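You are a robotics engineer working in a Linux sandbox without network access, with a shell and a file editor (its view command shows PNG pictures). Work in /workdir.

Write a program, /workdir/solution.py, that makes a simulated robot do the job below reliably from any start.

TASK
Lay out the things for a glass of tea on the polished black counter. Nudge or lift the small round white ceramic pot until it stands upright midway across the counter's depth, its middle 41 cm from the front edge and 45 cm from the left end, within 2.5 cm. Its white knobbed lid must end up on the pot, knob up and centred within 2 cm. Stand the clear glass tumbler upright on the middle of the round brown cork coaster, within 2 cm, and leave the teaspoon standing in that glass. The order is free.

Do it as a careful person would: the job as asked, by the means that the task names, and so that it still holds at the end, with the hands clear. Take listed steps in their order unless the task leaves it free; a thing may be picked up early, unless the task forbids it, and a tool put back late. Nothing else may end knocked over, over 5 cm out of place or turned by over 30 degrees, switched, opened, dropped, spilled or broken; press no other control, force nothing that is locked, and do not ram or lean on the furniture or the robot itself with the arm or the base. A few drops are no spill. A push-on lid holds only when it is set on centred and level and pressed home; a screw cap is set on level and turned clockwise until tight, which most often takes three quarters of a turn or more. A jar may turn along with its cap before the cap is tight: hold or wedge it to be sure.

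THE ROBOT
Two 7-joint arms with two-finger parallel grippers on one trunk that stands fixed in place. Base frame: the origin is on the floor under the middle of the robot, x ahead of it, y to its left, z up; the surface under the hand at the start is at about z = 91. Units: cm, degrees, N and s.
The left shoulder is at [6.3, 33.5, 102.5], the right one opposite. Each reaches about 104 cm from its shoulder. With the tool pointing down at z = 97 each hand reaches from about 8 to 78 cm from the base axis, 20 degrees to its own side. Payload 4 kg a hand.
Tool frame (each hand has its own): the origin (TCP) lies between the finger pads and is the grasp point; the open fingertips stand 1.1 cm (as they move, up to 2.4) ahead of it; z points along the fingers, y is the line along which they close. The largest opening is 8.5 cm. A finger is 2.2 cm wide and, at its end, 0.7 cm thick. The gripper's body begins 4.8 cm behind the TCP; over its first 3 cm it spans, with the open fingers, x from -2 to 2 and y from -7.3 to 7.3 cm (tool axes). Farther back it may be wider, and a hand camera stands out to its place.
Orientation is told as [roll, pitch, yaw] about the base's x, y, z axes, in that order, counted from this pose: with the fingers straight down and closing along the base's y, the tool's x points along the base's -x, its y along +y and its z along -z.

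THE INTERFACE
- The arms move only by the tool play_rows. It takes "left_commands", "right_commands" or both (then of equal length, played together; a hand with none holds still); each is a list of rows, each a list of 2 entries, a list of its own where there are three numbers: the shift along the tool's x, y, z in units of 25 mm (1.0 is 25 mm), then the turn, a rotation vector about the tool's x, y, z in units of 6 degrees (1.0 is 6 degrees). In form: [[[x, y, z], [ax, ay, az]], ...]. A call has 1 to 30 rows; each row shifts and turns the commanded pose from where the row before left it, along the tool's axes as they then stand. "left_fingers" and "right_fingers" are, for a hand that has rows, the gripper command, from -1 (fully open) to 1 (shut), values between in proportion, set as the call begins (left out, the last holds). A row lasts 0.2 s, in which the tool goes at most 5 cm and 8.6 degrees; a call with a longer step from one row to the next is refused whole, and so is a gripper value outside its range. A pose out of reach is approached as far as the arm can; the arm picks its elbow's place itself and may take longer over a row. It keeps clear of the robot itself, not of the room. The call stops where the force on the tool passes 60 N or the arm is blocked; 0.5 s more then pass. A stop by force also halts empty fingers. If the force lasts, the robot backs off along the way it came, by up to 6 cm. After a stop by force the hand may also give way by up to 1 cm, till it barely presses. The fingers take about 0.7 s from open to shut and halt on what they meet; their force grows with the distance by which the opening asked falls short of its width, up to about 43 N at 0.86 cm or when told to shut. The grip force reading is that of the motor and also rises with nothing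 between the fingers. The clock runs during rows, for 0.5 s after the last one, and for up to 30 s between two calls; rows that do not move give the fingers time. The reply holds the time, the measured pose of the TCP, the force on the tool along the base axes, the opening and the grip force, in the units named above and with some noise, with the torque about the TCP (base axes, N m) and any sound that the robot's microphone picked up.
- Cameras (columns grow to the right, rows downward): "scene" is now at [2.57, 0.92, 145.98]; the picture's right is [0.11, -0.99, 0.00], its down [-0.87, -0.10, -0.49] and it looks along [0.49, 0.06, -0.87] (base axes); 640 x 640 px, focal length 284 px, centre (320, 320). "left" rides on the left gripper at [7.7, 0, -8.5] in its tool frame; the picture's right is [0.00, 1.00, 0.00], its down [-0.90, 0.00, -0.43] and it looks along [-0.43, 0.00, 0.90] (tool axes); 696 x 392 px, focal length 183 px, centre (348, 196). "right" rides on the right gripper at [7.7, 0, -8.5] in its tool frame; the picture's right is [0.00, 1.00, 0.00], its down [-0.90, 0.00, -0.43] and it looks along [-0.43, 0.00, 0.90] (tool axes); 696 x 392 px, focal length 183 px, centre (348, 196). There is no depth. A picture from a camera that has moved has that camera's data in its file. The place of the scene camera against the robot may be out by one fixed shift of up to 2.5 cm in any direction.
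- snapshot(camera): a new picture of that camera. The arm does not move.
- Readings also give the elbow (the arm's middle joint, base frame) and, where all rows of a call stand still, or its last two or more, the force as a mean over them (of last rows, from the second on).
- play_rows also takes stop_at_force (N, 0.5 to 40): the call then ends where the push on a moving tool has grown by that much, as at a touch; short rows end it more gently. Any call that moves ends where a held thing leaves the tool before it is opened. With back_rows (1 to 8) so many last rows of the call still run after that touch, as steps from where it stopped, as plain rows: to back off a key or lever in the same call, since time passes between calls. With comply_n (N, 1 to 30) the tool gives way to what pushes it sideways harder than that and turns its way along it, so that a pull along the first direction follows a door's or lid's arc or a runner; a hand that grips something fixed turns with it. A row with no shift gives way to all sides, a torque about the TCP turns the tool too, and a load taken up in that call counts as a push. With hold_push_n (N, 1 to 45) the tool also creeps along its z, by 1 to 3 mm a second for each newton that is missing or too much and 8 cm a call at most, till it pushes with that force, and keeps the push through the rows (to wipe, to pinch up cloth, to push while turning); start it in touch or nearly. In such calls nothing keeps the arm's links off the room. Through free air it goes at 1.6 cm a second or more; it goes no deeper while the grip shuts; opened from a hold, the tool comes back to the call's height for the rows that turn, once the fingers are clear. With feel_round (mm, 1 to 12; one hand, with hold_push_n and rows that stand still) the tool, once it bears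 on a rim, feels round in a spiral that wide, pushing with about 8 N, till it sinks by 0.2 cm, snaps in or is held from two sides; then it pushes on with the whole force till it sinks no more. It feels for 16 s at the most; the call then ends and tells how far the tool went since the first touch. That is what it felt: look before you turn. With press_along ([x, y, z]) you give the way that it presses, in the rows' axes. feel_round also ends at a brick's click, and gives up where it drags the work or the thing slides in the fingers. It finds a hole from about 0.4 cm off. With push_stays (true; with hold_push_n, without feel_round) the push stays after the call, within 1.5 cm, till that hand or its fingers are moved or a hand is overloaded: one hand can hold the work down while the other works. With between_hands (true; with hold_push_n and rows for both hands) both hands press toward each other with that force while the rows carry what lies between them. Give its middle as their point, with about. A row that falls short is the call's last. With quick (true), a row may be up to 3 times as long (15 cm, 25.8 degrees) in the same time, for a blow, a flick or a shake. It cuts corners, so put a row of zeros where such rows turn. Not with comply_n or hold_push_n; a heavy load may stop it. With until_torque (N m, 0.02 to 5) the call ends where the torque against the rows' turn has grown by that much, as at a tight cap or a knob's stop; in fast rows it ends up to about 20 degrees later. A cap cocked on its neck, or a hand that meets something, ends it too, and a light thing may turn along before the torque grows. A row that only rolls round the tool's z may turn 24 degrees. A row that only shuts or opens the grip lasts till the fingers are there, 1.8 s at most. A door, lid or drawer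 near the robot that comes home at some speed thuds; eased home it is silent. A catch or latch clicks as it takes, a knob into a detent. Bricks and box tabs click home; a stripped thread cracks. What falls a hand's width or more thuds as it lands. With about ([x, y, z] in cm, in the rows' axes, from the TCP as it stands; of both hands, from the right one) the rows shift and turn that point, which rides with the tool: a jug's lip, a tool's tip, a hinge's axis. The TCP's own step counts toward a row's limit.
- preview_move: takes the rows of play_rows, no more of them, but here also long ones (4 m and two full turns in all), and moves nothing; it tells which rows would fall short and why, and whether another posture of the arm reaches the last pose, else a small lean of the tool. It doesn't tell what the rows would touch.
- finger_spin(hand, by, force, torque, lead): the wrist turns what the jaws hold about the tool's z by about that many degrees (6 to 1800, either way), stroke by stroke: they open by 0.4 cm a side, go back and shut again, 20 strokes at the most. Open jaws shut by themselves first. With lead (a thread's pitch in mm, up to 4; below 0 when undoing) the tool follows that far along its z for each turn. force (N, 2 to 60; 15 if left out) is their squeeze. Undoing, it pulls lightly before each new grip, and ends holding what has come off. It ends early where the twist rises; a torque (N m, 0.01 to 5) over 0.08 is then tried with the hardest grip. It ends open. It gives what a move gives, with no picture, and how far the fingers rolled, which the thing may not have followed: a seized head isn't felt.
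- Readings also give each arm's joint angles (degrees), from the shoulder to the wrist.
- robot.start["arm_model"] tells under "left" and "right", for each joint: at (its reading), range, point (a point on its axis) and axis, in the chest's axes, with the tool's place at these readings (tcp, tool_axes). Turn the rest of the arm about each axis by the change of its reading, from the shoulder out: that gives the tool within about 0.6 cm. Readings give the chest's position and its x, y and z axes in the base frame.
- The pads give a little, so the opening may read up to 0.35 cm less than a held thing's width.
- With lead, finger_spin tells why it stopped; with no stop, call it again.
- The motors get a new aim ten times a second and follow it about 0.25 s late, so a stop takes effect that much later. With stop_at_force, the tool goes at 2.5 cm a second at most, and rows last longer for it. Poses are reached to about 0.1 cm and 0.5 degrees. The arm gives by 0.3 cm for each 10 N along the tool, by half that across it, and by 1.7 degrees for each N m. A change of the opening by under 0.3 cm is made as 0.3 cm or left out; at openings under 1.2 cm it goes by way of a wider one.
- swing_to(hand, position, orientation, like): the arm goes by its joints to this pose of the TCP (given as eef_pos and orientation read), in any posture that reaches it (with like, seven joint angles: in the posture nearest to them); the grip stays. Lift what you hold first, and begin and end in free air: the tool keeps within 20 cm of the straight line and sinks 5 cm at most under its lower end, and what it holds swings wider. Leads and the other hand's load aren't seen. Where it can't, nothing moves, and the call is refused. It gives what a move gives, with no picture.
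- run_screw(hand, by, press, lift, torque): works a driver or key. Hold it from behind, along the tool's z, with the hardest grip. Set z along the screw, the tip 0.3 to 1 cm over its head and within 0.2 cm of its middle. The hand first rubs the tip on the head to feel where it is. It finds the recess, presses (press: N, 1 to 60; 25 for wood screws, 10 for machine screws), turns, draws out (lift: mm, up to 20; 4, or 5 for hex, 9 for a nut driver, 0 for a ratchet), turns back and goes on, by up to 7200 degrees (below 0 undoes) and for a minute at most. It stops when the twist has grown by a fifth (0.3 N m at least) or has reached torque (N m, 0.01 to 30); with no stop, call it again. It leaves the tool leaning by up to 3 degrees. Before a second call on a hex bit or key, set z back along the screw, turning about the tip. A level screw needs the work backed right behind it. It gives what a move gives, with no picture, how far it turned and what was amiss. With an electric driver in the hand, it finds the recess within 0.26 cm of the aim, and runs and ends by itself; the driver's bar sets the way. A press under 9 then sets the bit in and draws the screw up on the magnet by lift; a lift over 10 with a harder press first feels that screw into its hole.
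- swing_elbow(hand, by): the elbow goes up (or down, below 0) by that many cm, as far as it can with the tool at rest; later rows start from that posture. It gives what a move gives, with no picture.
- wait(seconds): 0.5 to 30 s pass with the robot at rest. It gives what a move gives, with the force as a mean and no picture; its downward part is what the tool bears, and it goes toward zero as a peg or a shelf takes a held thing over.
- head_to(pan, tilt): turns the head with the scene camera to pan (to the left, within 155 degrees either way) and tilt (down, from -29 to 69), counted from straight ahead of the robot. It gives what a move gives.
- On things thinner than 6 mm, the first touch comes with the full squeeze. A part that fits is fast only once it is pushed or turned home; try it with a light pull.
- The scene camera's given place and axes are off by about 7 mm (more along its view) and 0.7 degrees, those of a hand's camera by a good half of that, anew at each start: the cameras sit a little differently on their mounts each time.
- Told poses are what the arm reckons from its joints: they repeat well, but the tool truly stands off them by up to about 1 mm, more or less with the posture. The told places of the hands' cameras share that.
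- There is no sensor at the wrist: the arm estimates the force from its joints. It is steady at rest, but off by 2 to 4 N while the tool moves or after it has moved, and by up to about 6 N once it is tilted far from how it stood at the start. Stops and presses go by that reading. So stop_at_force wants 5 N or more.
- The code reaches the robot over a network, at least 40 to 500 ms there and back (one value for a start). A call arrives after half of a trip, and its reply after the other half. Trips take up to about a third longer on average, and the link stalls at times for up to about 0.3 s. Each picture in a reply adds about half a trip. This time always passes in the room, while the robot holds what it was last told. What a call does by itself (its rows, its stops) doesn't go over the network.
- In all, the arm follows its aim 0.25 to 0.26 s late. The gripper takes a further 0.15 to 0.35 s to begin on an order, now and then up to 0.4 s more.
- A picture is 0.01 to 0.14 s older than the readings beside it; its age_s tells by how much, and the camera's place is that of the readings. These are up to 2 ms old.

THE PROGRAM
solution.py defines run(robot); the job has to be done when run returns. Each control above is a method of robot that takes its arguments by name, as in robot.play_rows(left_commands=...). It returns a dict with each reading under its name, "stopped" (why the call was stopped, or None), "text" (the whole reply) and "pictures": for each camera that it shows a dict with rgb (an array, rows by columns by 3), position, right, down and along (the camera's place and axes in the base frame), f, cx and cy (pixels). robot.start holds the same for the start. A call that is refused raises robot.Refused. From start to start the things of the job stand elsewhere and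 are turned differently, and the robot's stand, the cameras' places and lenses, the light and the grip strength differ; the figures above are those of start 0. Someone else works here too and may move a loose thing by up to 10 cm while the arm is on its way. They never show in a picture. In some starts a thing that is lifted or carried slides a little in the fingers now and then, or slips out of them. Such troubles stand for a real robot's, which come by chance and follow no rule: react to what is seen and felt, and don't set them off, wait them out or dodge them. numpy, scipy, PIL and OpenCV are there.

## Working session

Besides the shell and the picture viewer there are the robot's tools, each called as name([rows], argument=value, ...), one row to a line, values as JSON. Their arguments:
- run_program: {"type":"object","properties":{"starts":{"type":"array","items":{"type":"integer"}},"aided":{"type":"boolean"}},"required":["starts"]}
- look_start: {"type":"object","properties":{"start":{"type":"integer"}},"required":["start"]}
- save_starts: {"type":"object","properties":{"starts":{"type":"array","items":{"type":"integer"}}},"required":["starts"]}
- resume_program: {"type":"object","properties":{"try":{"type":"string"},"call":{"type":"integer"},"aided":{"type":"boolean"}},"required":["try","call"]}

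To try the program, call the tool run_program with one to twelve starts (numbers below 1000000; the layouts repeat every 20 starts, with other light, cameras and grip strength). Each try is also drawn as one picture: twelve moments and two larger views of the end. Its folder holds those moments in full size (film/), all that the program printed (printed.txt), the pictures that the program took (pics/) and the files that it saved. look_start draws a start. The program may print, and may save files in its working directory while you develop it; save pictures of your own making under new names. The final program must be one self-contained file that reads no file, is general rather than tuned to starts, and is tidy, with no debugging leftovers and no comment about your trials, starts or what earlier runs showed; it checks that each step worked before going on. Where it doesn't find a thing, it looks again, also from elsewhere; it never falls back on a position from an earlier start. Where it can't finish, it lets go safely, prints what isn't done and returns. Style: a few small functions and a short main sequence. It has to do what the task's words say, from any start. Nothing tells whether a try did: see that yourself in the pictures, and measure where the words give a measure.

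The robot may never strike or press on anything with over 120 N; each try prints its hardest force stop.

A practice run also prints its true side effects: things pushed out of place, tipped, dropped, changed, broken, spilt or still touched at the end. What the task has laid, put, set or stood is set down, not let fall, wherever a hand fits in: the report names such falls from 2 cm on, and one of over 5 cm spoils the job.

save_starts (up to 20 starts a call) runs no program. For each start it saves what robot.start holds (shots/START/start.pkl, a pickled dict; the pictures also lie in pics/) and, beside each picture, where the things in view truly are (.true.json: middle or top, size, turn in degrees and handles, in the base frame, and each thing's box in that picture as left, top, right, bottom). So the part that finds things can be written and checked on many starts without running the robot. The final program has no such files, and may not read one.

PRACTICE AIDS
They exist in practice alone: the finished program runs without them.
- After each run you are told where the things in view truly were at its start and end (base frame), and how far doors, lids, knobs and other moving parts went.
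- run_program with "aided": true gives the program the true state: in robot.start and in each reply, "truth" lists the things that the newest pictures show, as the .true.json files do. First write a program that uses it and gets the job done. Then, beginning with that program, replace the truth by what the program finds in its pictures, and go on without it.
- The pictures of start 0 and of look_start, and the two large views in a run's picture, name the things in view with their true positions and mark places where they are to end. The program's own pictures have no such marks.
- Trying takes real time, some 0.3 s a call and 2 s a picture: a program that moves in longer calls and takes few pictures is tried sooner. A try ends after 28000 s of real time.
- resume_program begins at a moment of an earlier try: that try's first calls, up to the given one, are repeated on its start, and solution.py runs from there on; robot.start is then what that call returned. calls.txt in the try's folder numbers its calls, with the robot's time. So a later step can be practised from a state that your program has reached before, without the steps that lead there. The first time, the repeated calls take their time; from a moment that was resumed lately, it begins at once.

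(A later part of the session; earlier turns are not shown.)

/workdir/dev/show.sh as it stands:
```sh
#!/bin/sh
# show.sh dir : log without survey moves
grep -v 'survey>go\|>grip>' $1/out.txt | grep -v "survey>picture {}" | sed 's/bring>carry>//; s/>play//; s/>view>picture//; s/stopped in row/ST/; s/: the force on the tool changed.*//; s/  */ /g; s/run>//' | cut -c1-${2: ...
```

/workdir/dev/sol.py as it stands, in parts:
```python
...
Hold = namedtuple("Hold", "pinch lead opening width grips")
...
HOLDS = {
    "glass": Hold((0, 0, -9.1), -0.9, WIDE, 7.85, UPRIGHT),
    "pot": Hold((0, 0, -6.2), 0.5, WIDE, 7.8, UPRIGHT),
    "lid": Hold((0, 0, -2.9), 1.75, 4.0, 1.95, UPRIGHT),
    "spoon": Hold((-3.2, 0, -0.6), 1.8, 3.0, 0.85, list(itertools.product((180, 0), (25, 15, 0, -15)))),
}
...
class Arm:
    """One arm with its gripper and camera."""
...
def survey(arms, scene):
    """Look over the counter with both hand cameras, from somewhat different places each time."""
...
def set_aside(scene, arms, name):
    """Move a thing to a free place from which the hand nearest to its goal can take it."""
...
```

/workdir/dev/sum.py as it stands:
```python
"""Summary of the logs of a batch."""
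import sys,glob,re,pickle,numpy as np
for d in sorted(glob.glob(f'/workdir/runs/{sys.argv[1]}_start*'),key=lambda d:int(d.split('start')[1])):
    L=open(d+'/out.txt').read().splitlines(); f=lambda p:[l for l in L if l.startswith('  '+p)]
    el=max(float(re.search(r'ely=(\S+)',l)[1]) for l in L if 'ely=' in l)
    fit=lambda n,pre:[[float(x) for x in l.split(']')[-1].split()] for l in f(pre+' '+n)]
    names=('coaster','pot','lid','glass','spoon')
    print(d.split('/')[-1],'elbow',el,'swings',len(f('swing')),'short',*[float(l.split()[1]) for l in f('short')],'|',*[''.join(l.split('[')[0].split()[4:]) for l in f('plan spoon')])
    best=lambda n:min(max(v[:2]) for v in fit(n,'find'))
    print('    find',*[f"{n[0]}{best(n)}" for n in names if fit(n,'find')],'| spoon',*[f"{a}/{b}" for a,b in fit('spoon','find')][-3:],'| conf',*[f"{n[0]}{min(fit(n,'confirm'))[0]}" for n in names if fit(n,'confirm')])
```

run_program(starts=[50,51,52,53,54,55,56,57,58,59], aided=true)

```text
start 50: the program ran to its end; ended at 220 s after 107 calls; force stops 0; side effects: none; picture: runs/012_start50/film.png
truly, at the start (base frame, cm): sugar bowl middle [41.5, 9.5, 94.2], turned -169.0 degrees; granite counter top [72.0, -35.0, 91.0], turned -90.0 degrees; sugar bowl lid middle [48.8, 34.5, 92.8], turned 119.0 degrees; tumbler middle [44.7, -33.8, 95.6], turned 94.0 degrees; coaster middle [51.2, -3.3, 91.3], turned 74.0 degrees; teaspoon middle [55.8, 20.1, 91.8], turned 162.0 degrees; glass top [44.7, -33.8, 92.2], turned 94.0 degrees
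truly, at the end (base frame, cm): sugar bowl middle [74.2, 14.7, 94.2], turned -170.0 degrees; granite counter top [72.0, -35.0, 91.0], turned -90.0 degrees; sugar bowl lid middle [74.2, 14.7, 98.6], turned 104.0 degrees; tumbler middle [51.0, -3.5, 96.2], turned 135.0 degrees; coaster middle [51.2, -3.3, 91.3], turned 74.0 degrees; teaspoon middle [51.9, -4.8, 98.7], turned 120.0 degrees; glass top [51.0, -3.5, 92.8], turned 135.0 degrees; mortar middle [69.0, 35.9, 95.5], turned -90.0 degrees; top drawer middle [57.2, 29.0, 77.9], slid to 0.0 (shut 0.0, open 47.5)
truly, parts that move: top drawer slides from 0 (shut) to 475 (open) mm: 0 at the start, 0 to 0 on the way, 0 at the end; grinder dial turns from 0 (shut) to 144 (open) degrees: 0 at the start, 0 to 0 on the way, 0 at the end; kettle switch turns from 0 (shut) to 14 (open) degrees: 0 at the start, 0 to 0 on the way, 0 at the end; kettle lid turns from 0 (shut) to 82 (open) degrees: -0 at the start, -0 to -0 on the way, -0 at the end; second drawer slides from 0 (shut) to 475 (open) mm: 0 at the start, 0 to 0 on the way, 0 at the end; timer dial turns from 0 (shut) to 355 (open) degrees: 0 at the start, 0 to 0 on the way, 0 at the end
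All is laid out.

start 51: the program ran to its end; ended at 309 s after 149 calls; force stops 0; side effects: none; picture: runs/012_start51/film.png
truly, at the start (base frame, cm): sugar bowl middle [51.6, 16.4, 94.2], turned 83.0 degrees; granite counter top [67.0, -40.0, 91.0], turned -90.0 degrees; sugar bowl lid middle [34.9, -2.8, 92.8], turned 173.0 degrees; tumbler middle [47.5, -7.4, 95.6], turned -136.0 degrees; coaster middle [54.2, -26.2, 91.3], turned -50.0 degrees; teaspoon middle [37.6, 26.1, 91.8], turned 166.0 degrees; glass top [47.5, -7.4, 92.2], turned -136.0 degrees; mortar middle [53.1, 36.0, 95.5], turned -90.0 degrees; grinder dial middle [75.2, -16.9, 98.2], turned to 0.0 degrees (shut 0.0, open 144.0); grinder jar middle [81.9, -11.1, 110.9], turned 115.0 degrees; grinder jar lid middle [82.9, -13.2, 117.2], turned 115.0 degrees; mixer grinder middle [82.9, -13.2, 98.8], turned -65.0 degrees; top drawer middle [52.2, 24.0, 77.9], slid to 0.0 (shut 0.0, open 47.5)
truly, at the end (base frame, cm): sugar bowl middle [69.2, 9.8, 94.2], turned 52.0 degrees; granite counter top [67.0, -40.0, 91.0], turned -90.0 degrees; sugar bowl lid middle [69.1, 9.7, 98.6], turned -150.0 degrees; tumbler middle [54.1, -26.0, 96.2], turned -167.0 degrees; coaster middle [54.2, -26.2, 91.3], turned -50.0 degrees; teaspoon middle [54.6, -27.6, 98.7], turned 111.0 degrees; glass top [54.1, -26.0, 92.8], turned -167.0 degrees; mortar middle [53.1, 36.0, 95.5], turned -90.0 degrees; pestle middle [55.1, 47.5, 92.9], turned -2.0 degrees; top drawer middle [52.2, 24.0, 77.9], slid to 0.0 (shut 0.0, open 47.5)
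truly, parts that move: grinder dial turns from 0 (shut) to 144 (open) degrees: 0 at the start, 0 to 0 on the way, 0 at the end; top drawer slides from 0 (shut) to 475 (open) mm: 0 at the start, 0 to 0 on the way, 0 at the end; kettle switch turns from 0 (shut) to 14 (open) degrees: 0 at the start, 0 to 0 on the way, 0 at the end; kettle lid turns from 0 (shut) to 82 (open) degrees: -0 at the start, -0 to -0 on the way, -0 at the end; second drawer slides from 0 (shut) to 475 (open) mm: 0 at the start, 0 to 0 on the way, 0 at the end; timer dial turns from 0 (shut) to 355 (open) degrees: 0 at the start, 0 to 0 on the way, 0 at the end
Looking again: stopped in row 1 (left hand): the held thing left the tool; the commanded pose is now the measured one
All is laid out.

start 52: the program ran to its end; ended at 358 s after 169 calls; force stops 0; side effects: none; picture: runs/012_start52/film.png
truly, at the start (base frame, cm): sugar bowl middle [56.5, 1.1, 94.2], turned -90.0 degrees; granite counter top [77.0, -40.0, 91.0], turned -90.0 degrees; sugar bowl lid middle [59.2, 17.5, 92.8], turned 152.0 degrees; tumbler middle [53.2, -23.6, 95.6], turned 15.0 degrees; coaster middle [69.1, -13.4, 91.3], turned -44.0 degrees; teaspoon middle [41.6, 43.6, 91.8], turned -90.0 degrees; glass top [53.2, -23.6, 92.2], turned 15.0 degrees; mortar middle [64.0, 36.0, 95.5], turned -90.0 degrees; top drawer middle [62.2, 24.0, 77.9], slid to 0.0 (shut 0.0, open 47.5); pestle middle [66.0, 47.5, 92.9], turned -2.0 degrees
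truly, at the end (base frame, cm): sugar bowl middle [79.3, 9.7, 94.2], turned -67.0 degrees; granite counter top [77.0, -40.0, 91.0], turned -90.0 degrees; sugar bowl lid middle [79.4, 9.7, 98.6], turned 167.0 degrees; tumbler middle [69.0, -13.4, 96.2], turned 14.0 degrees; coaster middle [69.1, -13.4, 91.3], turned -44.0 degrees; teaspoon middle [70.7, -13.5, 98.7], turned 170.0 degrees; glass top [69.0, -13.4, 92.8], turned 14.0 degrees; mortar middle [64.0, 36.0, 95.5], turned -90.0 degrees; pestle middle [66.0, 47.5, 92.9], turned -2.0 degrees
truly, parts that move: top drawer slides from 0 (shut) to 475 (open) mm: 0 at the start, 0 to 0 on the way, 0 at the end; grinder dial turns from 0 (shut) to 144 (open) degrees: 0 at the start, 0 to 0 on the way, 0 at the end; kettle lid turns from 0 (shut) to 82 (open) degrees: -0 at the start, -0 to -0 on the way, -0 at the end; kettle switch turns from 0 (shut) to 14 (open) degrees: 0 at the start, 0 to 0 on the way, 0 at the end; timer dial turns from 0 (shut) to 355 (open) degrees: 0 at the start, 0 to 0 on the way, 0 at the end; second drawer slides from 0 (shut) to 475 (open) mm: 0 at the start, 0 to 0 on the way, 0 at the end
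Looking again: the pot is not seen where it should be
Looking again: stopped in row 13 (left hand): the held thing left the tool; the commanded pose is now the measured one
All is laid out.

start 53: the program ran to its end; ended at 269 s after 135 calls; force stops 0; side effects: none; picture: runs/012_start53/film.png
truly, at the start (base frame, cm): sugar bowl middle [66.4, -10.6, 94.2], turned 179.0 degrees; granite counter top [67.0, -40.0, 91.0], turned -90.0 degrees; sugar bowl lid middle [39.2, 0.9, 92.8], turned -177.0 degrees; tumbler middle [49.4, -39.4, 95.6], turned -96.0 degrees; coaster middle [39.0, -20.4, 91.3], turned -166.0 degrees; teaspoon middle [40.3, 20.3, 91.8], turned -80.0 degrees; glass top [49.4, -39.4, 92.2], turned -96.0 degrees; mortar middle [64.0, 23.2, 95.5], turned -90.0 degrees
truly, at the end (base frame, cm): sugar bowl middle [69.4, 9.4, 94.2], turned -150.0 degrees; granite counter top [67.0, -40.0, 91.0], turned -90.0 degrees; sugar bowl lid middle [69.5, 9.4, 98.6], turned -133.0 degrees; tumbler middle [38.8, -20.5, 96.2], turned -52.0 degrees; coaster middle [39.0, -20.4, 91.3], turned -166.0 degrees; teaspoon middle [38.3, -22.1, 98.7], turned 73.0 degrees; glass top [38.8, -20.5, 92.8], turned -52.0 degrees; mortar middle [64.0, 23.2, 95.5], turned -90.0 degrees; pestle middle [66.0, 34.7, 92.9], turned -2.0 degrees; top drawer middle [52.2, 24.0, 77.9], slid to 0.0 (shut 0.0, open 47.5); grinder dial middle [75.2, -16.9, 98.2], turned to 0.0 degrees (shut 0.0, open 144.0)
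truly, parts that move: top drawer slides from 0 (shut) to 475 (open) mm: 0 at the start, 0 to 0 on the way, 0 at the end; grinder dial turns from 0 (shut) to 144 (open) degrees: 0 at the start, 0 to 0 on the way, 0 at the end; kettle switch turns from 0 (shut) to 14 (open) degrees: 0 at the start, 0 to 0 on the way, 0 at the end; kettle lid turns from 0 (shut) to 82 (open) degrees: -0 at the start, -0 to -0 on the way, -0 at the end; timer dial turns from 0 (shut) to 355 (open) degrees: 0 at the start, 0 to 0 on the way, 0 at the end; second drawer slides from 0 (shut) to 475 (open) mm: 0 at the start, 0 to 0 on the way, 0 at the end
Looking again: the glass is not seen where it should be
All is laid out.

start 54: the program ran to its end; ended at 302 s after 162 calls; force stops 0; side effects: none; picture: runs/012_start54/film.png
truly, at the start (base frame, cm): sugar bowl middle [56.7, -11.6, 94.2], turned 28.0 degrees; granite counter top [72.0, -35.0, 91.0], turned -90.0 degrees; sugar bowl lid middle [37.6, 26.8, 92.8], turned 125.0 degrees; tumbler middle [36.9, -5.4, 95.6], turned -46.0 degrees; coaster middle [77.4, -33.1, 91.3], turned -11.0 degrees; teaspoon middle [51.8, 37.6, 91.8], turned 107.0 degrees; glass top [36.9, -5.4, 92.2], turned -46.0 degrees; mortar middle [69.0, 30.8, 95.5], turned -90.0 degrees; top drawer middle [57.2, 29.0, 77.9], slid to 0.0 (shut 0.0, open 47.5); pestle middle [71.0, 42.3, 92.9], turned -2.0 degrees
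truly, at the end (base frame, cm): sugar bowl middle [74.2, 14.7, 94.2], turned 73.0 degrees; granite counter top [72.0, -35.0, 91.0], turned -90.0 degrees; sugar bowl lid middle [74.2, 14.7, 98.6], turned 113.0 degrees; tumbler middle [77.4, -33.1, 96.2], turned -64.0 degrees; coaster middle [77.4, -33.1, 91.3], turned -11.0 degrees; teaspoon middle [78.6, -32.0, 98.7], turned -135.0 degrees; glass top [77.4, -33.1, 92.8], turned -64.0 degrees; mortar middle [69.0, 30.8, 95.5], turned -90.0 degrees; top drawer middle [57.2, 29.0, 77.9], slid to 0.0 (shut 0.0, open 47.5); pestle middle [71.0, 42.3, 92.9], turned -2.0 degrees
truly, parts that move: top drawer slides from 0 (shut) to 475 (open) mm: 0 at the start, 0 to 0 on the way, 0 at the end; grinder dial turns from 0 (shut) to 144 (open) degrees: 0 at the start, 0 to 0 on the way, 0 at the end; kettle switch turns from 0 (shut) to 14 (open) degrees: 0 at the start, 0 to 0 on the way, 0 at the end; kettle lid turns from 0 (shut) to 82 (open) degrees: -0 at the start, -0 to -0 on the way, -0 at the end; timer dial turns from 0 (shut) to 355 (open) degrees: 0 at the start, 0 to 0 on the way, 0 at the end; second drawer slides from 0 (shut) to 475 (open) mm: 0 at the start, 0 to 0 on the way, 0 at the end; third drawer slides from 0 (shut) to 475 (open) mm: 0 at the start, 0 to 0 on the way, 0 at the end
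Looking again: stopped in row 7 (right hand): the held thing left the tool; the commanded pose is now the measured one
All is laid out.

start 55: the program ran to its end; ended at 206 s after 108 calls; force stops 0; side effects: none; picture: runs/012_start55/film.png
truly, at the start (base frame, cm): sugar bowl middle [69.0, -4.9, 94.2], turned -90.0 degrees; granite counter top [72.0, -40.0, 91.0], turned -90.0 degrees; sugar bowl lid middle [50.1, 10.0, 92.8], turned -86.0 degrees; tumbler middle [51.9, -42.1, 95.6], turned 167.0 degrees; coaster middle [44.3, -27.7, 91.3], turned 86.0 degrees; teaspoon middle [63.5, 12.2, 91.8], turned 62.0 degrees; glass top [51.9, -42.1, 92.2], turned 167.0 degrees; mortar middle [69.0, 28.7, 95.5], turned -90.0 degrees
truly, at the end (base frame, cm): sugar bowl middle [74.2, 9.4, 94.2], turned -89.0 degrees; granite counter top [72.0, -40.0, 91.0], turned -90.0 degrees; sugar bowl lid middle [74.1, 9.3, 98.6], turned -41.0 degrees; tumbler middle [44.2, -27.5, 96.2], turned 167.0 degrees; coaster middle [44.3, -27.7, 91.3], turned 86.0 degrees; teaspoon middle [43.8, -29.1, 98.7], turned 74.0 degrees; glass top [44.2, -27.5, 92.8], turned 167.0 degrees; mortar middle [69.0, 28.7, 95.5], turned -90.0 degrees; pestle middle [71.0, 40.2, 92.9], turned -2.0 degrees; top drawer middle [57.2, 24.0, 77.9], slid to 0.0 (shut 0.0, open 47.5)
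truly, parts that move: top drawer slides from 0 (shut) to 475 (open) mm: 0 at the start, 0 to 0 on the way, 0 at the end; grinder dial turns from 0 (shut) to 144 (open) degrees: 0 at the start, 0 to 0 on the way, 0 at the end; kettle lid turns from 0 (shut) to 82 (open) degrees: -0 at the start, -0 to -0 on the way, -0 at the end; kettle switch turns from 0 (shut) to 14 (open) degrees: 0 at the start, 0 to 0 on the way, 0 at the end; timer dial turns from 0 (shut) to 355 (open) degrees: 0 at the start, 0 to 0 on the way, 0 at the end; second drawer slides from 0 (shut) to 475 (open) mm: 0 at the start, 0 to 0 on the way, 0 at the end
All is laid out.

start 56: the program ran to its end; ended at 400 s after 194 calls; force stops 0; side effects: none; picture: runs/012_start56/film.png
truly, at the start (base frame, cm): sugar bowl middle [51.0, -5.3, 94.2], turned -40.0 degrees; granite counter top [72.0, -35.0, 91.0], turned -90.0 degrees; sugar bowl lid middle [64.6, 2.6, 92.8], turned 90.0 degrees; tumbler middle [50.3, -32.7, 95.6], turned -131.0 degrees; coaster middle [65.5, -28.8, 91.3], turned 147.0 degrees; teaspoon middle [38.1, 26.1, 91.8], turned -77.0 degrees; glass top [50.3, -32.7, 92.2], turned -131.0 degrees; mortar middle [69.0, 32.2, 95.5], turned -90.0 degrees; top drawer middle [57.2, 29.0, 77.9], slid to 0.0 (shut 0.0, open 47.5)
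truly, at the end (base frame, cm): sugar bowl middle [74.1, 14.4, 94.2], turned -25.0 degrees; sugar bowl lid middle [74.1, 14.4, 98.6], turned 138.0 degrees; tumbler middle [65.3, -28.9, 96.2], turned -146.0 degrees; coaster middle [65.5, -28.8, 91.3], turned 147.0 degrees; teaspoon middle [67.0, -29.9, 99.0], turned -179.0 degrees; glass top [65.3, -28.9, 92.8], turned -146.0 degrees; mortar middle [69.0, 32.2, 95.5], turned -90.0 degrees; top drawer middle [57.2, 29.0, 77.9], slid to 0.0 (shut 0.0, open 47.5)
truly, parts that move: top drawer slides from 0 (shut) to 475 (open) mm: 0 at the start, 0 to 0 on the way, 0 at the end; grinder dial turns from 0 (shut) to 144 (open) degrees: 0 at the start, 0 to 0 on the way, 0 at the end; kettle switch turns from 0 (shut) to 14 (open) degrees: 0 at the start, 0 to 0 on the way, 0 at the end; kettle lid turns from 0 (shut) to 82 (open) degrees: -0 at the start, -0 to -0 on the way, -0 at the end; timer dial turns from 0 (shut) to 355 (open) degrees: 0 at the start, 0 to 0 on the way, 0 at the end; second drawer slides from 0 (shut) to 475 (open) mm: 0 at the start, 0 to 0 on the way, 0 at the end; left counter cupboard door turns from 0 (shut) to 108 (open) degrees: 0 at the start, 0 to 0 on the way, 0 at the end
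Looking again: stopped in row 12 (right hand): the held thing left the tool; the commanded pose is now the measured one
Looking again: stopped in row 1 (right hand): the held thing left the tool; the commanded pose is now the measured one
All is laid out.

start 57: the program ran to its end; ended at 256 s after 143 calls; force stops 0; side effects: none; picture: runs/012_start57/film.png
truly, at the start (base frame, cm): sugar bowl middle [57.4, 14.3, 94.2], turned 143.0 degrees; granite counter top [67.0, -40.0, 91.0], turned -90.0 degrees; sugar bowl lid middle [39.2, -2.7, 92.8], turned 74.0 degrees; tumbler middle [41.0, -33.1, 95.6], turned 97.0 degrees; coaster middle [61.3, -29.3, 91.3], turned -5.0 degrees; teaspoon middle [32.6, 25.1, 91.8], turned -103.0 degrees; glass top [41.0, -33.1, 92.2], turned 97.0 degrees; mortar middle [69.3, 36.0, 95.5], turned -90.0 degrees; top drawer middle [52.2, 24.0, 77.9], slid to 0.0 (shut 0.0, open 47.5)
truly, at the end (base frame, cm): sugar bowl middle [69.3, 9.5, 94.2], turned 143.0 degrees; granite counter top [67.0, -40.0, 91.0], turned -90.0 degrees; sugar bowl lid middle [69.2, 9.6, 98.6], turned 118.0 degrees; tumbler middle [61.4, -29.1, 96.2], turned 163.0 degrees; coaster middle [61.3, -29.3, 91.3], turned -5.0 degrees; teaspoon middle [62.6, -30.3, 98.7], turned 131.0 degrees; glass top [61.4, -29.1, 92.8], turned 163.0 degrees; mortar middle [69.3, 36.0, 95.5], turned -90.0 degrees; top drawer middle [52.2, 24.0, 77.9], slid to 0.0 (shut 0.0, open 47.5); grinder dial middle [75.2, -16.9, 98.2], turned to 0.0 degrees (shut 0.0, open 144.0)
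truly, parts that move: top drawer slides from 0 (shut) to 475 (open) mm: 0 at the start, 0 to 0 on the way, 0 at the end; grinder dial turns from 0 (shut) to 144 (open) degrees: 0 at the start, 0 to 0 on the way, 0 at the end; kettle switch turns from 0 (shut) to 14 (open) degrees: 0 at the start, 0 to 0 on the way, 0 at the end; kettle lid turns from 0 (shut) to 82 (open) degrees: -0 at the start, -0 to -0 on the way, -0 at the end; second drawer slides from 0 (shut) to 475 (open) mm: 0 at the start, 0 to 0 on the way, 0 at the end; timer dial turns from 0 (shut) to 355 (open) degrees: 0 at the start, 0 to 0 on the way, 0 at the end
Looking again: stopped in row 6 (right hand): the held thing left the tool; the commanded pose is now the measured one
All is laid out.

start 58: the program ran to its end; ended at 391 s after 165 calls; force stops 0; side effects: none; picture: runs/012_start58/film.png
truly, at the start (base frame, cm): sugar bowl middle [61.7, 13.3, 94.2], turned -156.0 degrees; granite counter top [67.0, -40.0, 91.0], turned -90.0 degrees; sugar bowl lid middle [42.7, -4.6, 92.8], turned 103.0 degrees; tumbler middle [40.0, -29.0, 95.6], turned -147.0 degrees; coaster middle [56.9, -32.7, 91.3], turned 124.0 degrees; teaspoon middle [40.7, 36.4, 91.8], turned 5.0 degrees; glass top [40.0, -29.0, 92.2], turned -147.0 degrees; mortar middle [56.2, 36.0, 95.5], turned -90.0 degrees; top drawer middle [52.2, 24.0, 77.9], slid to 0.0 (shut 0.0, open 47.5); pestle middle [58.2, 47.5, 92.9], turned -2.0 degrees
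truly, at the end (base frame, cm): sugar bowl middle [69.3, 9.7, 94.2], turned 174.0 degrees; sugar bowl lid middle [69.3, 9.8, 98.6], turned 133.0 degrees; tumbler middle [56.8, -32.7, 96.2], turned -162.0 degrees; coaster middle [56.9, -32.7, 91.3], turned 124.0 degrees; teaspoon middle [58.0, -31.6, 98.7], turned -154.0 degrees; glass top [56.8, -32.7, 92.8], turned -162.0 degrees; mortar middle [56.2, 36.0, 95.5], turned -90.0 degrees; pestle middle [58.2, 47.5, 92.9], turned -2.0 degrees; top drawer middle [52.2, 24.0, 77.9], slid to 0.0 (shut 0.0, open 47.5)
truly, parts that move: top drawer slides from 0 (shut) to 475 (open) mm: 0 at the start, 0 to 0 on the way, 0 at the end; grinder dial turns from 0 (shut) to 144 (open) degrees: 0 at the start, 0 to 0 on the way, 0 at the end; kettle switch turns from 0 (shut) to 14 (open) degrees: 0 at the start, 0 to 0 on the way, 0 at the end; kettle lid turns from 0 (shut) to 82 (open) degrees: -0 at the start, -0 to -0 on the way, -0 at the end; timer dial turns from 0 (shut) to 355 (open) degrees: 0 at the start, 0 to 0 on the way, 0 at the end; second drawer slides from 0 (shut) to 475 (open) mm: 0 at the start, 0 to 0 on the way, 0 at the end
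Looking again: the glass is not seen where it should be
All is laid out.

start 59: the program ran to its end; ended at 198 s after 110 calls; force stops 0; side effects: none; picture: runs/012_start59/film.png
truly, at the start (base frame, cm): sugar bowl middle [58.8, 16.6, 94.2], turned 73.0 degrees; granite counter top [67.0, -40.0, 91.0], turned -90.0 degrees; sugar bowl lid middle [41.2, 18.5, 92.8], turned 175.0 degrees; tumbler middle [42.2, -36.1, 95.6], turned -110.0 degrees; coaster middle [60.8, -30.8, 91.3], turned 90.0 degrees; teaspoon middle [37.1, 39.2, 91.8], turned 70.0 degrees; glass top [42.2, -36.1, 92.2], turned -110.0 degrees; grinder dial middle [75.2, -16.9, 98.2], turned to 0.0 degrees (shut 0.0, open 144.0); mortar middle [55.9, 36.0, 95.5], turned -90.0 degrees; grinder jar middle [81.9, -11.1, 110.9], turned 115.0 degrees; grinder jar lid middle [82.9, -13.2, 117.2], turned 115.0 degrees; mixer grinder middle [82.9, -13.2, 98.8], turned -65.0 degrees; kettle switch middle [79.3, -34.8, 94.8], turned to 0.0 degrees (shut 0.0, open 14.0)
truly, at the end (base frame, cm): sugar bowl middle [69.3, 9.4, 94.2], turned 43.0 degrees; granite counter top [67.0, -40.0, 91.0], turned -90.0 degrees; sugar bowl lid middle [69.3, 9.4, 98.6], turned -140.0 degrees; tumbler middle [60.8, -30.8, 96.2], turned -110.0 degrees; coaster middle [60.8, -30.8, 91.3], turned 89.0 degrees; teaspoon middle [62.0, -31.9, 98.7], turned 136.0 degrees; glass top [60.8, -30.8, 92.8], turned -110.0 degrees; mortar middle [55.9, 36.0, 95.5], turned -90.0 degrees; pestle middle [57.9, 47.5, 92.9], turned -2.0 degrees; top drawer middle [52.2, 24.0, 77.9], slid to 0.0 (shut 0.0, open 47.5); grinder dial middle [75.2, -16.9, 98.2], turned to 0.0 degrees (shut 0.0, open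 144.0)
truly, parts that move: grinder dial turns from 0 (shut) to 144 (open) degrees: 0 at the start, 0 to 0 on the way, 0 at the end; kettle switch turns from 0 (shut) to 14 (open) degrees: 0 at the start, 0 to 0 on the way, 0 at the end; top drawer slides from 0 (shut) to 475 (open) mm: 0 at the start, 0 to 0 on the way, 0 at the end; kettle lid turns from 0 (shut) to 82 (open) degrees: -0 at the start, -0 to -0 on the way, -0 at the end; second drawer slides from 0 (shut) to 475 (open) mm: 0 at the start, 0 to 0 on the way, 0 at the end; timer dial turns from 0 (shut) to 355 (open) degrees: 0 at the start, 0 to 0 on the way, 0 at the end
All is laid out.
```

```bash
cd /workdir; python3 dev/sum.py 012; for s in 51 52 54 56 57; do echo == $s; dev/show.sh runs/012_start$s 230 | grep -v '^ way\|find\|Looking\|fine\|swing' | grep -B4 -A4 'held thing left' | sed 's/q67.*F=/F=/; s/: the held.*/ LOST/' | cut -c1-170; done
```

```text
012_start50 elbow 33.2 swings 0 short 0.15 0.19 0.06 -1.12 | left(180,15)
    find c2.57 p1.36 l1.71 g2.11 s1.57 | spoon 1.57/0.46 0.81/1.71 | conf c1.45 p2.42 l1.27 g1.79 s1.25
012_start51 elbow 33.41 swings 4 short 0.04 0.01 0.34 -0.68 | left(180,15) left(180,15)
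    find c2.5 p1.45 l1.77 g2.33 s1.49 | spoon 1.53/0.5 1.49/0.57 0.81/1.71 | conf c1.76 p2.16 l1.24 g1.97 s1.29
012_start52 elbow 35.21 swings 1 short 0.09 0.17 -0.05 -0.81 | left(180,15) left(0,-15) left(180,15)
    find c2.33 p1.46 l1.82 g2.02 s1.4 | spoon 1.71/0.38 2.19/0.56 0.87/1.7 | conf c1.71 p2.17 l1.39 g1.76 s1.39
012_start53 elbow 33.02 swings 1 short 0.13 0.03 0.08 -1.22 | left(180,15)
    find c2.39 p1.73 l1.83 g1.44 s1.6 | spoon 2.16/0.38 2.17/0.35 0.86/1.6 | conf c1.4 p2.35 l1.6 g1.8 s1.55
012_start54 elbow 37.42 swings 3 short 0.34 0.07 0.02 0.12 -1.14 | left(180,15) left(180,0) right(180,15)
    find c1.71 p1.27 l1.58 g1.38 s1.43 | spoon 1.58/0.51 1.53/0.52 0.82/1.43 | conf c1.84 p2.36 l1.25 g2.02 s1.42
012_start55 elbow 33.19 swings 1 short 0.09 0.14 0.02 -0.91 | left(180,15)
    find c2.54 p1.51 l1.89 g1.56 s1.52 | spoon 1.52/0.72 0.76/1.56 | conf c1.39 p2.38 l1.31 g2.08 s1.42
012_start56 elbow 33.6 swings 4 short 0.06 0.06 0.05 0.18 -1.23 | left(180,25) left(0,0) right(180,15) right(180,15) right(180,15)
    find c2.31 p1.47 l1.85 g1.58 s1.32 | spoon 1.82/0.63 1.82/0.47 0.83/1.32 | conf c1.25 p2.33 l1.58 g1.92 s1.22
012_start57 elbow 33.2 swings 0 short 0.15 0.09 -0.01 -0.58 | left(180,25)
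    find c2.44 p1.82 l2.05 g1.59 s1.64 | spoon 1.8/0.45 1.64/0.53 0.92/1.72 | conf c1.31 p2.59 l1.75 g1.93 s1.38
012_start58 elbow 33.41 swings 2 short 0.05 0.05 0.01 0.06 -0.8 | left(180,25) left(0,0) right(180,15) right(180,15)
    find c2.43 p1.59 l1.99 g2.18 s1.47 | spoon 1.47/0.49 1.61/0.86 0.82/1.5 | conf c1.3 p2.31 l1.35 g1.59 s1.36
012_start59 elbow 35.0 swings 2 short 0.1 0.09 0.02 -0.68 | left(180,25)
    find c2.35 p1.58 l1.95 g1.95 s1.4 | spoon 1.4/0.49 0.76/1.72 | conf c1.37 p2.27 l1.45 g1.98 s1.44
== 51
 [169] l pick>go n=1 p=[40.68, 25.37, 96.89] F=[0.0, 0.1, 1.5] o=2.99 
 [172] l pick>feel n=12 p=[40.65, 25.51, 93.53] F=[0.2, -1.1, 6.0] o=2.99 
 [173] l pick>go n=1 p=[40.65, 25.51, 93.53] F=[0.5, -1.3, 4.4] o=2.99 
 [178] l place>go n=4 p=[40.6, 25.55, 96.5] F=[0.7, -3.1, 0.6] o=0.2 
 [178] l place>travel>go n=26 p=[40.62, 25.55, 96.47] F=[0.6, -3.1, 0.5] o=0.0 ST 1 (left hand) LOST
 [180] l give_up_load>back_off>go n=3 p=[41.64, 25.31, 100.39] F=[0.1, -2.3, 0.3] o=0.0 
 [184] l give_up_load>let_go>back_off>go n=5 p=[43.33, 24.84, 107.17] F=[0.9, -0.8, 0.0] o=2.99 
 [187] l survey>travel>go n=11 p=[42.34, 26.32, 117.94] F=[-0.8, -2.6, -0.2] o=2.99 
 pic 22 l survey>picture {'spoon': ([38.4, 26.3, 91.8], 18)}
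== 52
 [204] l bring>set_aside>carry>pick>go n=1 p=[41.62, 46.32, 96.86] F=[-0.2, 0.0, 1.4] o=3.04 
 [207] l bring>set_aside>carry>pick>feel n=12 p=[41.69, 46.31, 93.53] F=[0.7, 0.7, 4.0] o=3.04 
 [208] l bring>set_aside>carry>pick>go n=1 p=[41.67, 46.3, 93.53] F=[1.1, 1.0, 1.7] o=3.04 
 [212] l bring>set_aside>carry>place>go n=4 p=[41.67, 46.3, 96.61] F=[-0.4, -1.0, -0.4] o=0.83 
 [216] l bring>set_aside>carry>place>travel>go n=25 p=[44.09, 24.6, 96.24] F=[1.2, -1.2, 1.4] o=0.0 ST 13 (left hand) LOST
 [217] l bring>set_aside>carry>give_up_load>back_off>go n=3 p=[44.57, 23.67, 100.16] F=[-0.3, -1.1, 2.0] o=0.0 
 [222] l bring>set_aside>carry>give_up_load>let_go>back_off>go n=5 p=[45.54, 22.04, 106.84] F=[2.0, -2.6, 0.3] o=3.01 
 [224] l survey>travel>go n=9 p=[42.21, 26.95, 117.98] F=[0.0, -1.1, 1.6] o=3.01 
 pic 33 l survey>picture {'spoon': ([44.6, 26.0, 91.8], 18)}
== 54
 [47] r pick>go n=1 p=[37.2, -5.02, 102.81] F=[-0.6, -0.2, 1.5] o=8.51 
 [50] r pick>feel n=12 p=[37.17, -5.04, 99.35] F=[-0.2, 0.4, 0.9] o=8.51 
 [51] r pick>go n=1 p=[37.06, -5.05, 99.26] F=[0.0, 0.2, 0.5] o=8.51 
 [54] r place>go n=4 p=[37.12, -5.08, 102.33] F=[-0.8, 0.1, -2.9] o=7.95 
 [57] r place>travel>go n=28 p=[42.92, -13.06, 102.37] F=[-1.4, 0.5, 1.0] o=0.32 ST 7 (right hand) LOST
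 [58] r give_up_load>back_off>go n=3 p=[41.57, -14.34, 105.91] F=[-0.8, 0.0, -3.2] o=0.32 
 [63] r give_up_load>let_go>back_off>go n=5 p=[39.16, -16.61, 112.11] F=[-0.1, 0.7, 0.4] o=8.51 
 [66] l survey>travel>go n=14 p=[43.98, 26.8, 117.98] F=[0.3, -0.3, -1.1] o=8.51 
 pic 14 l survey>picture {'mbler': ([41.0, -12.9, 95.6], 0)}
== 56
 [188] r pick>go n=1 p=[41.4, -14.09, 96.84] F=[0.8, 0.2, -0.2] o=3.0 
 [191] r pick>feel n=12 p=[41.4, -14.0, 93.57] F=[0.4, 0.5, 1.4] o=2.96 ST 12 (right hand)
 [192] r pick>go n=1 p=[41.39, -14.02, 93.69] F=[0.1, 0.2, 0.8] o=3.0 
 [196] r place>go n=4 p=[41.38, -14.0, 96.73] F=[1.6, 0.4, -0.2] o=0.84 
 [200] r place>travel>go n=27 p=[48.75, -16.65, 99.64] F=[-1.2, 1.2, -0.6] o=0.0 ST 12 (right hand) LOST
 [201] r give_up_load>back_off>go n=3 p=[48.75, -16.66, 103.66] F=[-0.3, 0.8, -0.8] o=0.0 
 [205] r give_up_load>let_go>back_off>go n=5 p=[48.56, -16.83, 110.66] F=[0.5, 1.2, -0.8] o=3.0 
 [209] l survey>travel>go n=15 p=[43.47, 24.73, 118.0] F=[0.2, 0.3, -0.2] o=2.96 
 pic 24 l survey>picture {'spoon': ([46.7, -17.0, 91.8], 18)}
--
 confirm spoon [ 46.41 -17.29 91. 236. 0. ] [-0.18 -0.26 0. 0. 0. ] 1.22
 [263] r pick>go n=1 p=[48.47, -14.16, 96.94] F=[-0.6, 0.7, -0.5] o=2.96 
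 [267] r pick>feel n=13 p=[48.43, -14.22, 93.56] F=[-0.5, -0.2, -0.1] o=2.96 ST 13 (right hand)
 [268] r pick>go n=1 p=[48.42, -14.2, 93.69] F=[-0.1, 0.3, -0.9] o=2.96 
 [272] r place>go n=4 p=[48.46, -14.21, 96.66] F=[-0.5, 1.0, -1.4] o=0.0 ST 4 (right hand) LOST
 [273] r give_up_load>back_off>go n=3 p=[48.58, -13.98, 97.73] F=[-0.5, -0.2, -0.1] o=0.0 ST 1 (right hand) LOST
 [278] l survey>travel>go n=16 p=[40.27, 26.05, 117.98] F=[-2.2, -1.7, 0.7] o=8.53 
 pic 35 l survey>picture {'spoon': ([46.4, -16.2, 91.8], 18)}
 [283] r survey>travel>go n=10 p=[40.28, -33.98, 118.06] F=[-0.3, 1.3, -0.7] o=0.0 
 plan spoon glass 11.2 right (180, 15) [ 46.3 -16.4 91. 244. 0. ] [ 66.6 -29.2 100.6 165. -75. ]
== 57
 [42] r pick>go n=1 p=[40.89, -32.99, 102.71] F=[1.0, -1.2, 0.4] o=8.51 
 [44] r pick>feel n=12 p=[40.93, -33.01, 99.21] F=[-0.5, -1.6, 0.4] o=8.51 
 [45] r pick>go n=1 p=[40.75, -33.02, 99.22] F=[0.9, -1.3, -0.9] o=8.51 
 [49] r place>go n=4 p=[40.8, -33.1, 102.18] F=[0.8, -2.3, -4.1] o=7.87 
 [51] r place>travel>go n=14 p=[49.18, -32.74, 102.86] F=[0.5, -0.8, -0.1] o=3.46 ST 6 (right hand) LOST
 [52] r give_up_load>back_off>go n=3 p=[49.23, -32.76, 106.88] F=[-0.4, -1.3, 0.6] o=0.0 
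 [56] r give_up_load>let_go>back_off>go n=5 p=[49.19, -32.81, 113.89] F=[0.3, -1.3, -0.2] o=8.51 
 [60] l survey>travel>go n=14 p=[43.92, 26.86, 117.98] F=[2.4, 0.9, -1.6] o=8.51 
 pic 14 l survey>picture {'mbler': ([44.5, -32.1, 95.6], 0)}
```

```bash
cd /workdir; cat > dev/t_grip.py <<'E'

def run(robot):
    arms, scene = [Arm(robot, "left"), Arm(robot, "right")], None
    variants = [((-3.2, 0, -0.6), 15), ((-1.8, 0, -0.8), 15), ((-1.8, 0, -0.8), 0)]
    res = {v: [] for v in variants}
    scene = survey(arms, None)
    for rep in range(15):
        v = variants[rep % 3]
        HOLDS["spoon"] = Hold(v[0], 1.8, 3.0, 0.8, [(180, v[1]), (0, -v[1])])
        try:
            p = scene.poses["spoon"]
            set_aside(scene, arms, "spoon")
            res[v].append("ok")
        except Trouble as t:
            res[v].append(str(t)[-65:-45] if "left the" in str(t) else str(t)[:30])
            for k in range(3):
                try:
                    scene = survey(arms, scene); break
                except Trouble: pass
    for v in res: print(v, res[v])
E
cat dev/sol.py dev/t_grip.py dev/wrap.py | sed 's/l\[:150\]/l[:250]/' > solution.py
```

```text
(no output)
```

run_program(starts=[42,46,51,56,50], aided=true)

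```text
start 42: the program ran to its end; ended at 521 s after 289 calls; force stops 0; side effects: none; picture: runs/013_start42/film.png
truly, at the start (base frame, cm): sugar bowl middle [61.1, -6.7, 94.2], turned -163.0 degrees; granite counter top [72.0, -40.0, 91.0], turned -90.0 degrees; sugar bowl lid middle [40.2, 7.1, 92.8], turned -14.0 degrees; tumbler middle [38.8, -32.6, 95.6], turned -2.0 degrees; coaster middle [66.6, -22.8, 91.3], turned -125.0 degrees; teaspoon middle [43.9, 24.0, 91.8], turned -165.0 degrees; glass top [38.8, -32.6, 92.2], turned -2.0 degrees; mortar middle [69.0, 31.2, 95.5], turned -90.0 degrees; top drawer middle [57.2, 24.0, 77.9], slid to 0.0 (shut 0.0, open 47.5); pestle middle [71.0, 42.7, 92.9], turned -2.0 degrees
truly, at the end (base frame, cm): sugar bowl middle [61.1, -6.7, 94.2], turned -163.0 degrees; granite counter top [72.0, -40.0, 91.0], turned -90.0 degrees; sugar bowl lid middle [40.2, 7.1, 92.8], turned -14.0 degrees; tumbler middle [38.8, -32.6, 95.6], turned -2.0 degrees; coaster middle [66.6, -22.8, 91.3], turned -125.0 degrees; teaspoon middle [55.2, 7.0, 91.8], turned -34.0 degrees; glass top [38.8, -32.6, 92.2], turned -2.0 degrees; top drawer middle [57.2, 24.0, 77.9], slid to 0.0 (shut 0.0, open 47.5); mortar middle [69.0, 31.2, 95.5], turned -90.0 degrees; grinder dial middle [80.2, -16.9, 98.2], turned to 0.0 degrees (shut 0.0, open 144.0); pestle middle [71.0, 42.7, 92.9], turned -2.0 degrees; grinder jar middle [86.9, -11.1, 110.9], turned 115.0 degrees; mixer grinder middle [87.9, -13.3, 98.8], turned -65.0 degrees; second drawer middle [57.2, 24.0, 63.5], slid to 0.0 (shut 0.0, open 47.5); grinder jar lid middle [87.9, -13.3, 117.2], turned 115.0 degrees; grinder cord middle [92.7, 27.8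, 92.4]
truly, parts that move: top drawer slides from 0 (shut) to 475 (open) mm: 0 at the start, 0 to 0 on the way, 0 at the end; grinder dial turns from 0 (shut) to 144 (open) degrees: 0 at the start, 0 to 0 on the way, 0 at the end; kettle switch turns from 0 (shut) to 14 (open) degrees: 0 at the start, 0 to 0 on the way, 0 at the end; kettle lid turns from 0 (shut) to 82 (open) degrees: -0 at the start, -0 to -0 on the way, -0 at the end; second drawer slides from 0 (shut) to 475 (open) mm: 0 at the start, 0 to 0 on the way, 0 at the end; left counter cupboard door turns from 0 (shut) to 108 (open) degrees: 0 at the start, 0 to 0 on the way, 0 at the end
((-3.2, 0, -0.6), 15) ['ok', 'ok', 'ok', 'ok', 'ok']
((-1.8, 0, -0.8), 15) ['ok', 'ok', 'ok', 'ok', 'ok']
((-1.8, 0, -0.8), 0) ['ok', 'd thing left the too', 'the spoon is not seen where it', 'ok', 'ok']

start 46: the program ran to its end; ended at 749 s after 368 calls; force stops 0; side effects: none; picture: runs/013_start46/film.png
truly, at the start (base frame, cm): sugar bowl middle [40.4, -5.4, 94.2], turned -57.0 degrees; granite counter top [67.0, -40.0, 91.0], turned -90.0 degrees; sugar bowl lid middle [47.3, 22.7, 92.8], turned 37.0 degrees; tumbler middle [55.9, -11.0, 95.6], turned -127.0 degrees; coaster middle [56.7, -26.6, 91.3], turned -144.0 degrees; teaspoon middle [39.9, 7.9, 91.8], turned 24.0 degrees; glass top [55.9, -11.0, 92.2], turned -127.0 degrees; mortar middle [64.0, 24.6, 95.5], turned -90.0 degrees; pestle middle [66.0, 36.1, 92.9], turned -2.0 degrees; top drawer middle [52.2, 24.0, 77.9], slid to 0.0 (shut 0.0, open 47.5); grinder dial middle [75.2, -16.9, 98.2], turned to 0.0 degrees (shut 0.0, open 144.0); grinder jar lid middle [82.9, -13.2, 117.2], turned 115.0 degrees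; grinder jar middle [81.9, -11.1, 110.9], turned 115.0 degrees
truly, at the end (base frame, cm): sugar bowl middle [40.3, -5.7, 94.2], turned -57.0 degrees; granite counter top [67.0, -40.0, 91.0], turned -90.0 degrees; sugar bowl lid middle [47.3, 22.7, 92.8], turned 37.0 degrees; tumbler middle [55.9, -11.0, 95.6], turned -127.0 degrees; coaster middle [56.7, -26.6, 91.3], turned -144.0 degrees; teaspoon middle [37.5, 11.1, 91.8], turned 53.0 degrees; glass top [55.9, -11.0, 92.2], turned -127.0 degrees; mortar middle [64.0, 24.6, 95.5], turned -90.0 degrees; pestle middle [66.0, 36.1, 92.9], turned -2.0 degrees; top drawer middle [52.2, 24.0, 77.9], slid to 0.0 (shut 0.0, open 47.5)
truly, parts that move: top drawer slides from 0 (shut) to 475 (open) mm: 0 at the start, 0 to 0 on the way, 0 at the end; grinder dial turns from 0 (shut) to 144 (open) degrees: 0 at the start, 0 to 0 on the way, 0 at the end; kettle switch turns from 0 (shut) to 14 (open) degrees: 0 at the start, 0 to 0 on the way, 0 at the end; kettle lid turns from 0 (shut) to 82 (open) degrees: -0 at the start, -0 to -0 on the way, -0 at the end; second drawer slides from 0 (shut) to 475 (open) mm: 0 at the start, 0 to 0 on the way, 0 at the end; left counter cupboard door turns from 0 (shut) to 108 (open) degrees: 0 at the start, 0 to 0 on the way, 0 at the end
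((-3.2, 0, -0.6), 15) ['the spoon is not seen where it', 'ok', 'the spoon is not seen where it', 'the spoon is not seen where it', 'the spoon is not seen where it']
((-1.8, 0, -0.8), 15) ['the spoon is not seen where it', 'ok', 'the spoon is not seen where it', 'the spoon is not seen where it', 'the spoon is not seen where it']
((-1.8, 0, -0.8), 0) ['ok', 'the spoon is not seen where it', 'the spoon was not gripped', 'the spoon was not gripped', 'the spoon is not seen where it']

start 51: the program ran to its end; ended at 588 s after 304 calls; force stops 0; side effects: none; picture: runs/013_start51/film.png
truly, at the start (base frame, cm): sugar bowl middle [51.6, 16.4, 94.2], turned 83.0 degrees; granite counter top [67.0, -40.0, 91.0], turned -90.0 degrees; sugar bowl lid middle [34.9, -2.8, 92.8], turned 173.0 degrees; tumbler middle [47.5, -7.4, 95.6], turned -136.0 degrees; coaster middle [54.2, -26.2, 91.3], turned -50.0 degrees; teaspoon middle [37.6, 26.1, 91.8], turned 166.0 degrees; glass top [47.5, -7.4, 92.2], turned -136.0 degrees; mortar middle [53.1, 36.0, 95.5], turned -90.0 degrees; grinder dial middle [75.2, -16.9, 98.2], turned to 0.0 degrees (shut 0.0, open 144.0); grinder jar middle [81.9, -11.1, 110.9], turned 115.0 degrees; grinder jar lid middle [82.9, -13.2, 117.2], turned 115.0 degrees; mixer grinder middle [82.9, -13.2, 98.8], turned -65.0 degrees; top drawer middle [52.2, 24.0, 77.9], slid to 0.0 (shut 0.0, open 47.5)
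truly, at the end (base frame, cm): sugar bowl middle [51.6, 16.4, 94.2], turned 83.0 degrees; granite counter top [67.0, -40.0, 91.0], turned -90.0 degrees; sugar bowl lid middle [34.9, -2.8, 92.8], turned 173.0 degrees; tumbler middle [47.5, -7.4, 95.6], turned -136.0 degrees; coaster middle [54.2, -26.2, 91.3], turned -50.0 degrees; teaspoon middle [41.1, 9.7, 91.8], turned 92.0 degrees; glass top [47.5, -7.4, 92.2], turned -136.0 degrees; mortar middle [53.1, 36.0, 95.5], turned -90.0 degrees; top drawer middle [52.2, 24.0, 77.9], slid to 0.0 (shut 0.0, open 47.5); pestle middle [55.1, 47.5, 92.9], turned -2.0 degrees; second drawer middle [52.2, 24.0, 63.5], slid to 0.0 (shut 0.0, open 47.5); grinder dial middle [75.2, -16.9, 98.2], turned to 0.0 degrees (shut 0.0, open 144.0)
truly, parts that move: grinder dial turns from 0 (shut) to 144 (open) degrees: 0 at the start, 0 to 0 on the way, 0 at the end; top drawer slides from 0 (shut) to 475 (open) mm: 0 at the start, 0 to 0 on the way, 0 at the end; kettle switch turns from 0 (shut) to 14 (open) degrees: 0 at the start, 0 to 0 on the way, 0 at the end; kettle lid turns from 0 (shut) to 82 (open) degrees: -0 at the start, -0 to -0 on the way, -0 at the end; second drawer slides from 0 (shut) to 475 (open) mm: 0 at the start, 0 to 0 on the way, 0 at the end; left counter cupboard door turns from 0 (shut) to 108 (open) degrees: 0 at the start, 0 to 0 on the way, 0 at the end
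((-3.2, 0, -0.6), 15) ['ok', 'ok', 'ok', 'the spoon is not seen where it', 'ok']
((-1.8, 0, -0.8), 15) ['ok', 'ok', 'ok', 'ok', 'ok']
((-1.8, 0, -0.8), 0) ['ok', 'ok', 'd thing left the too', 'the spoon is not seen where it', 'ok']

start 56: the program ran to its end; ended at 533 s after 288 calls; force stops 0; side effects: none; picture: runs/013_start56/film.png
truly, at the start (base frame, cm): sugar bowl middle [51.0, -5.3, 94.2], turned -40.0 degrees; granite counter top [72.0, -35.0, 91.0], turned -90.0 degrees; sugar bowl lid middle [64.6, 2.6, 92.8], turned 90.0 degrees; tumbler middle [50.3, -32.7, 95.6], turned -131.0 degrees; coaster middle [65.5, -28.8, 91.3], turned 147.0 degrees; teaspoon middle [38.1, 26.1, 91.8], turned -77.0 degrees; glass top [50.3, -32.7, 92.2], turned -131.0 degrees; mortar middle [69.0, 32.2, 95.5], turned -90.0 degrees; top drawer middle [57.2, 29.0, 77.9], slid to 0.0 (shut 0.0, open 47.5)
truly, at the end (base frame, cm): sugar bowl middle [51.0, -5.3, 94.2], turned -40.0 degrees; granite counter top [72.0, -35.0, 91.0], turned -90.0 degrees; sugar bowl lid middle [64.6, 2.6, 92.8], turned 90.0 degrees; tumbler middle [50.3, -32.7, 95.6], turned -131.0 degrees; coaster middle [65.5, -28.8, 91.3], turned 147.0 degrees; teaspoon middle [52.2, 13.0, 91.8], turned -29.0 degrees; glass top [50.3, -32.7, 92.2], turned -131.0 degrees; mortar middle [69.0, 32.2, 95.5], turned -90.0 degrees; top drawer middle [57.2, 29.0, 77.9], slid to 0.0 (shut 0.0, open 47.5); pestle middle [71.0, 43.7, 92.9], turned -2.0 degrees; grinder dial middle [80.2, -11.9, 98.2], turned to 0.0 degrees (shut 0.0, open 144.0); second drawer middle [57.2, 29.0, 63.5], slid to 0.0 (shut 0.0, open 47.5); grinder jar middle [86.9, -6.1, 110.9], turned 115.0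 degrees; mixer grinder middle [87.9, -8.3, 98.8], turned -65.0 degrees; steel tumbler middle [67.5, -73.0, 95.7], turned -90.0 degrees
truly, parts that move: top drawer slides from 0 (shut) to 475 (open) mm: 0 at the start, 0 to 0 on the way, 0 at the end; grinder dial turns from 0 (shut) to 144 (open) degrees: 0 at the start, 0 to 0 on the way, 0 at the end; kettle switch turns from 0 (shut) to 14 (open) degrees: 0 at the start, 0 to 0 on the way, 0 at the end; kettle lid turns from 0 (shut) to 82 (open) degrees: -0 at the start, -0 to -0 on the way, -0 at the end; second drawer slides from 0 (shut) to 475 (open) mm: 0 at the start, 0 to 0 on the way, 0 at the end
((-3.2, 0, -0.6), 15) ['ok', 'ok', 'ok', 'ok', 'ok']
((-1.8, 0, -0.8), 15) ['ok', 'ok', 'ok', 'd thing left the too', 'd thing left the too']
((-1.8, 0, -0.8), 0) ['ok', 'ok', 'ok', 'ok', 'ok']

start 50: the program ran to its end; ended at 628 s after 313 calls; force stops 0; side effects: none; picture: runs/013_start50/film.png
truly, at the start (base frame, cm): sugar bowl middle [41.5, 9.5, 94.2], turned -169.0 degrees; granite counter top [72.0, -35.0, 91.0], turned -90.0 degrees; sugar bowl lid middle [48.8, 34.5, 92.8], turned 119.0 degrees; tumbler middle [44.7, -33.8, 95.6], turned 94.0 degrees; coaster middle [51.2, -3.3, 91.3], turned 74.0 degrees; teaspoon middle [55.8, 20.1, 91.8], turned 162.0 degrees; glass top [44.7, -33.8, 92.2], turned 94.0 degrees
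truly, at the end (base frame, cm): sugar bowl middle [41.5, 9.5, 94.2], turned -169.0 degrees; granite counter top [72.0, -35.0, 91.0], turned -90.0 degrees; sugar bowl lid middle [48.8, 34.5, 92.8], turned 119.0 degrees; tumbler middle [44.7, -33.8, 95.6], turned 94.0 degrees; coaster middle [51.2, -3.3, 91.3], turned 74.0 degrees; teaspoon middle [58.3, -19.5, 91.8], turned -169.0 degrees; glass top [44.7, -33.8, 92.2], turned 94.0 degrees; grinder dial middle [80.2, -11.9, 98.2], turned to 0.0 degrees (shut 0.0, open 144.0); mixer grinder middle [87.9, -8.2, 98.8], turned -65.0 degrees; grinder jar middle [86.9, -6.1, 110.9], turned 115.0 degrees; grinder jar lid middle [87.9, -8.2, 117.2], turned 115.0 degrees; kettle middle [93.1, -29.2, 101.4], turned -98.0 degrees; kettle base middle [93.6, -26.1, 92.1], turned -98.0 degrees; kettle lid middle [93.5, -26.5, 110.5], turned to -0.0 degrees (shut 0.0, open 82.0); mortar middle [69.0, 35.9, 95.5], turned -90.0 degrees; top drawer middle [57.2, 29.0, 77.9], slid to 0.0 (shut 0.0, open 47.5)
truly, parts that move: top drawer slides from 0 (shut) to 475 (open) mm: 0 at the start, 0 to 0 on the way, 0 at the end; grinder dial turns from 0 (shut) to 144 (open) degrees: 0 at the start, 0 to 0 on the way, 0 at the end; kettle switch turns from 0 (shut) to 14 (open) degrees: 0 at the start, 0 to 0 on the way, 0 at the end; kettle lid turns from 0 (shut) to 82 (open) degrees: -0 at the start, -0 to -0 on the way, -0 at the end; second drawer slides from 0 (shut) to 475 (open) mm: 0 at the start, 0 to 0 on the way, 0 at the end; left counter cupboard door turns from 0 (shut) to 108 (open) degrees: 0 at the start, 0 to 0 on the way, 0 at the end
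((-3.2, 0, -0.6), 15) ['ok', 'ok', 'ok', 'ok', 'the spoon is not seen where it']
((-1.8, 0, -0.8), 15) ['ok', 'd thing left the too', 'ok', 'ok', 'ok']
((-1.8, 0, -0.8), 0) ['ok', 'ok', 'the spoon is not seen where it', 'ok', 'ok']
```

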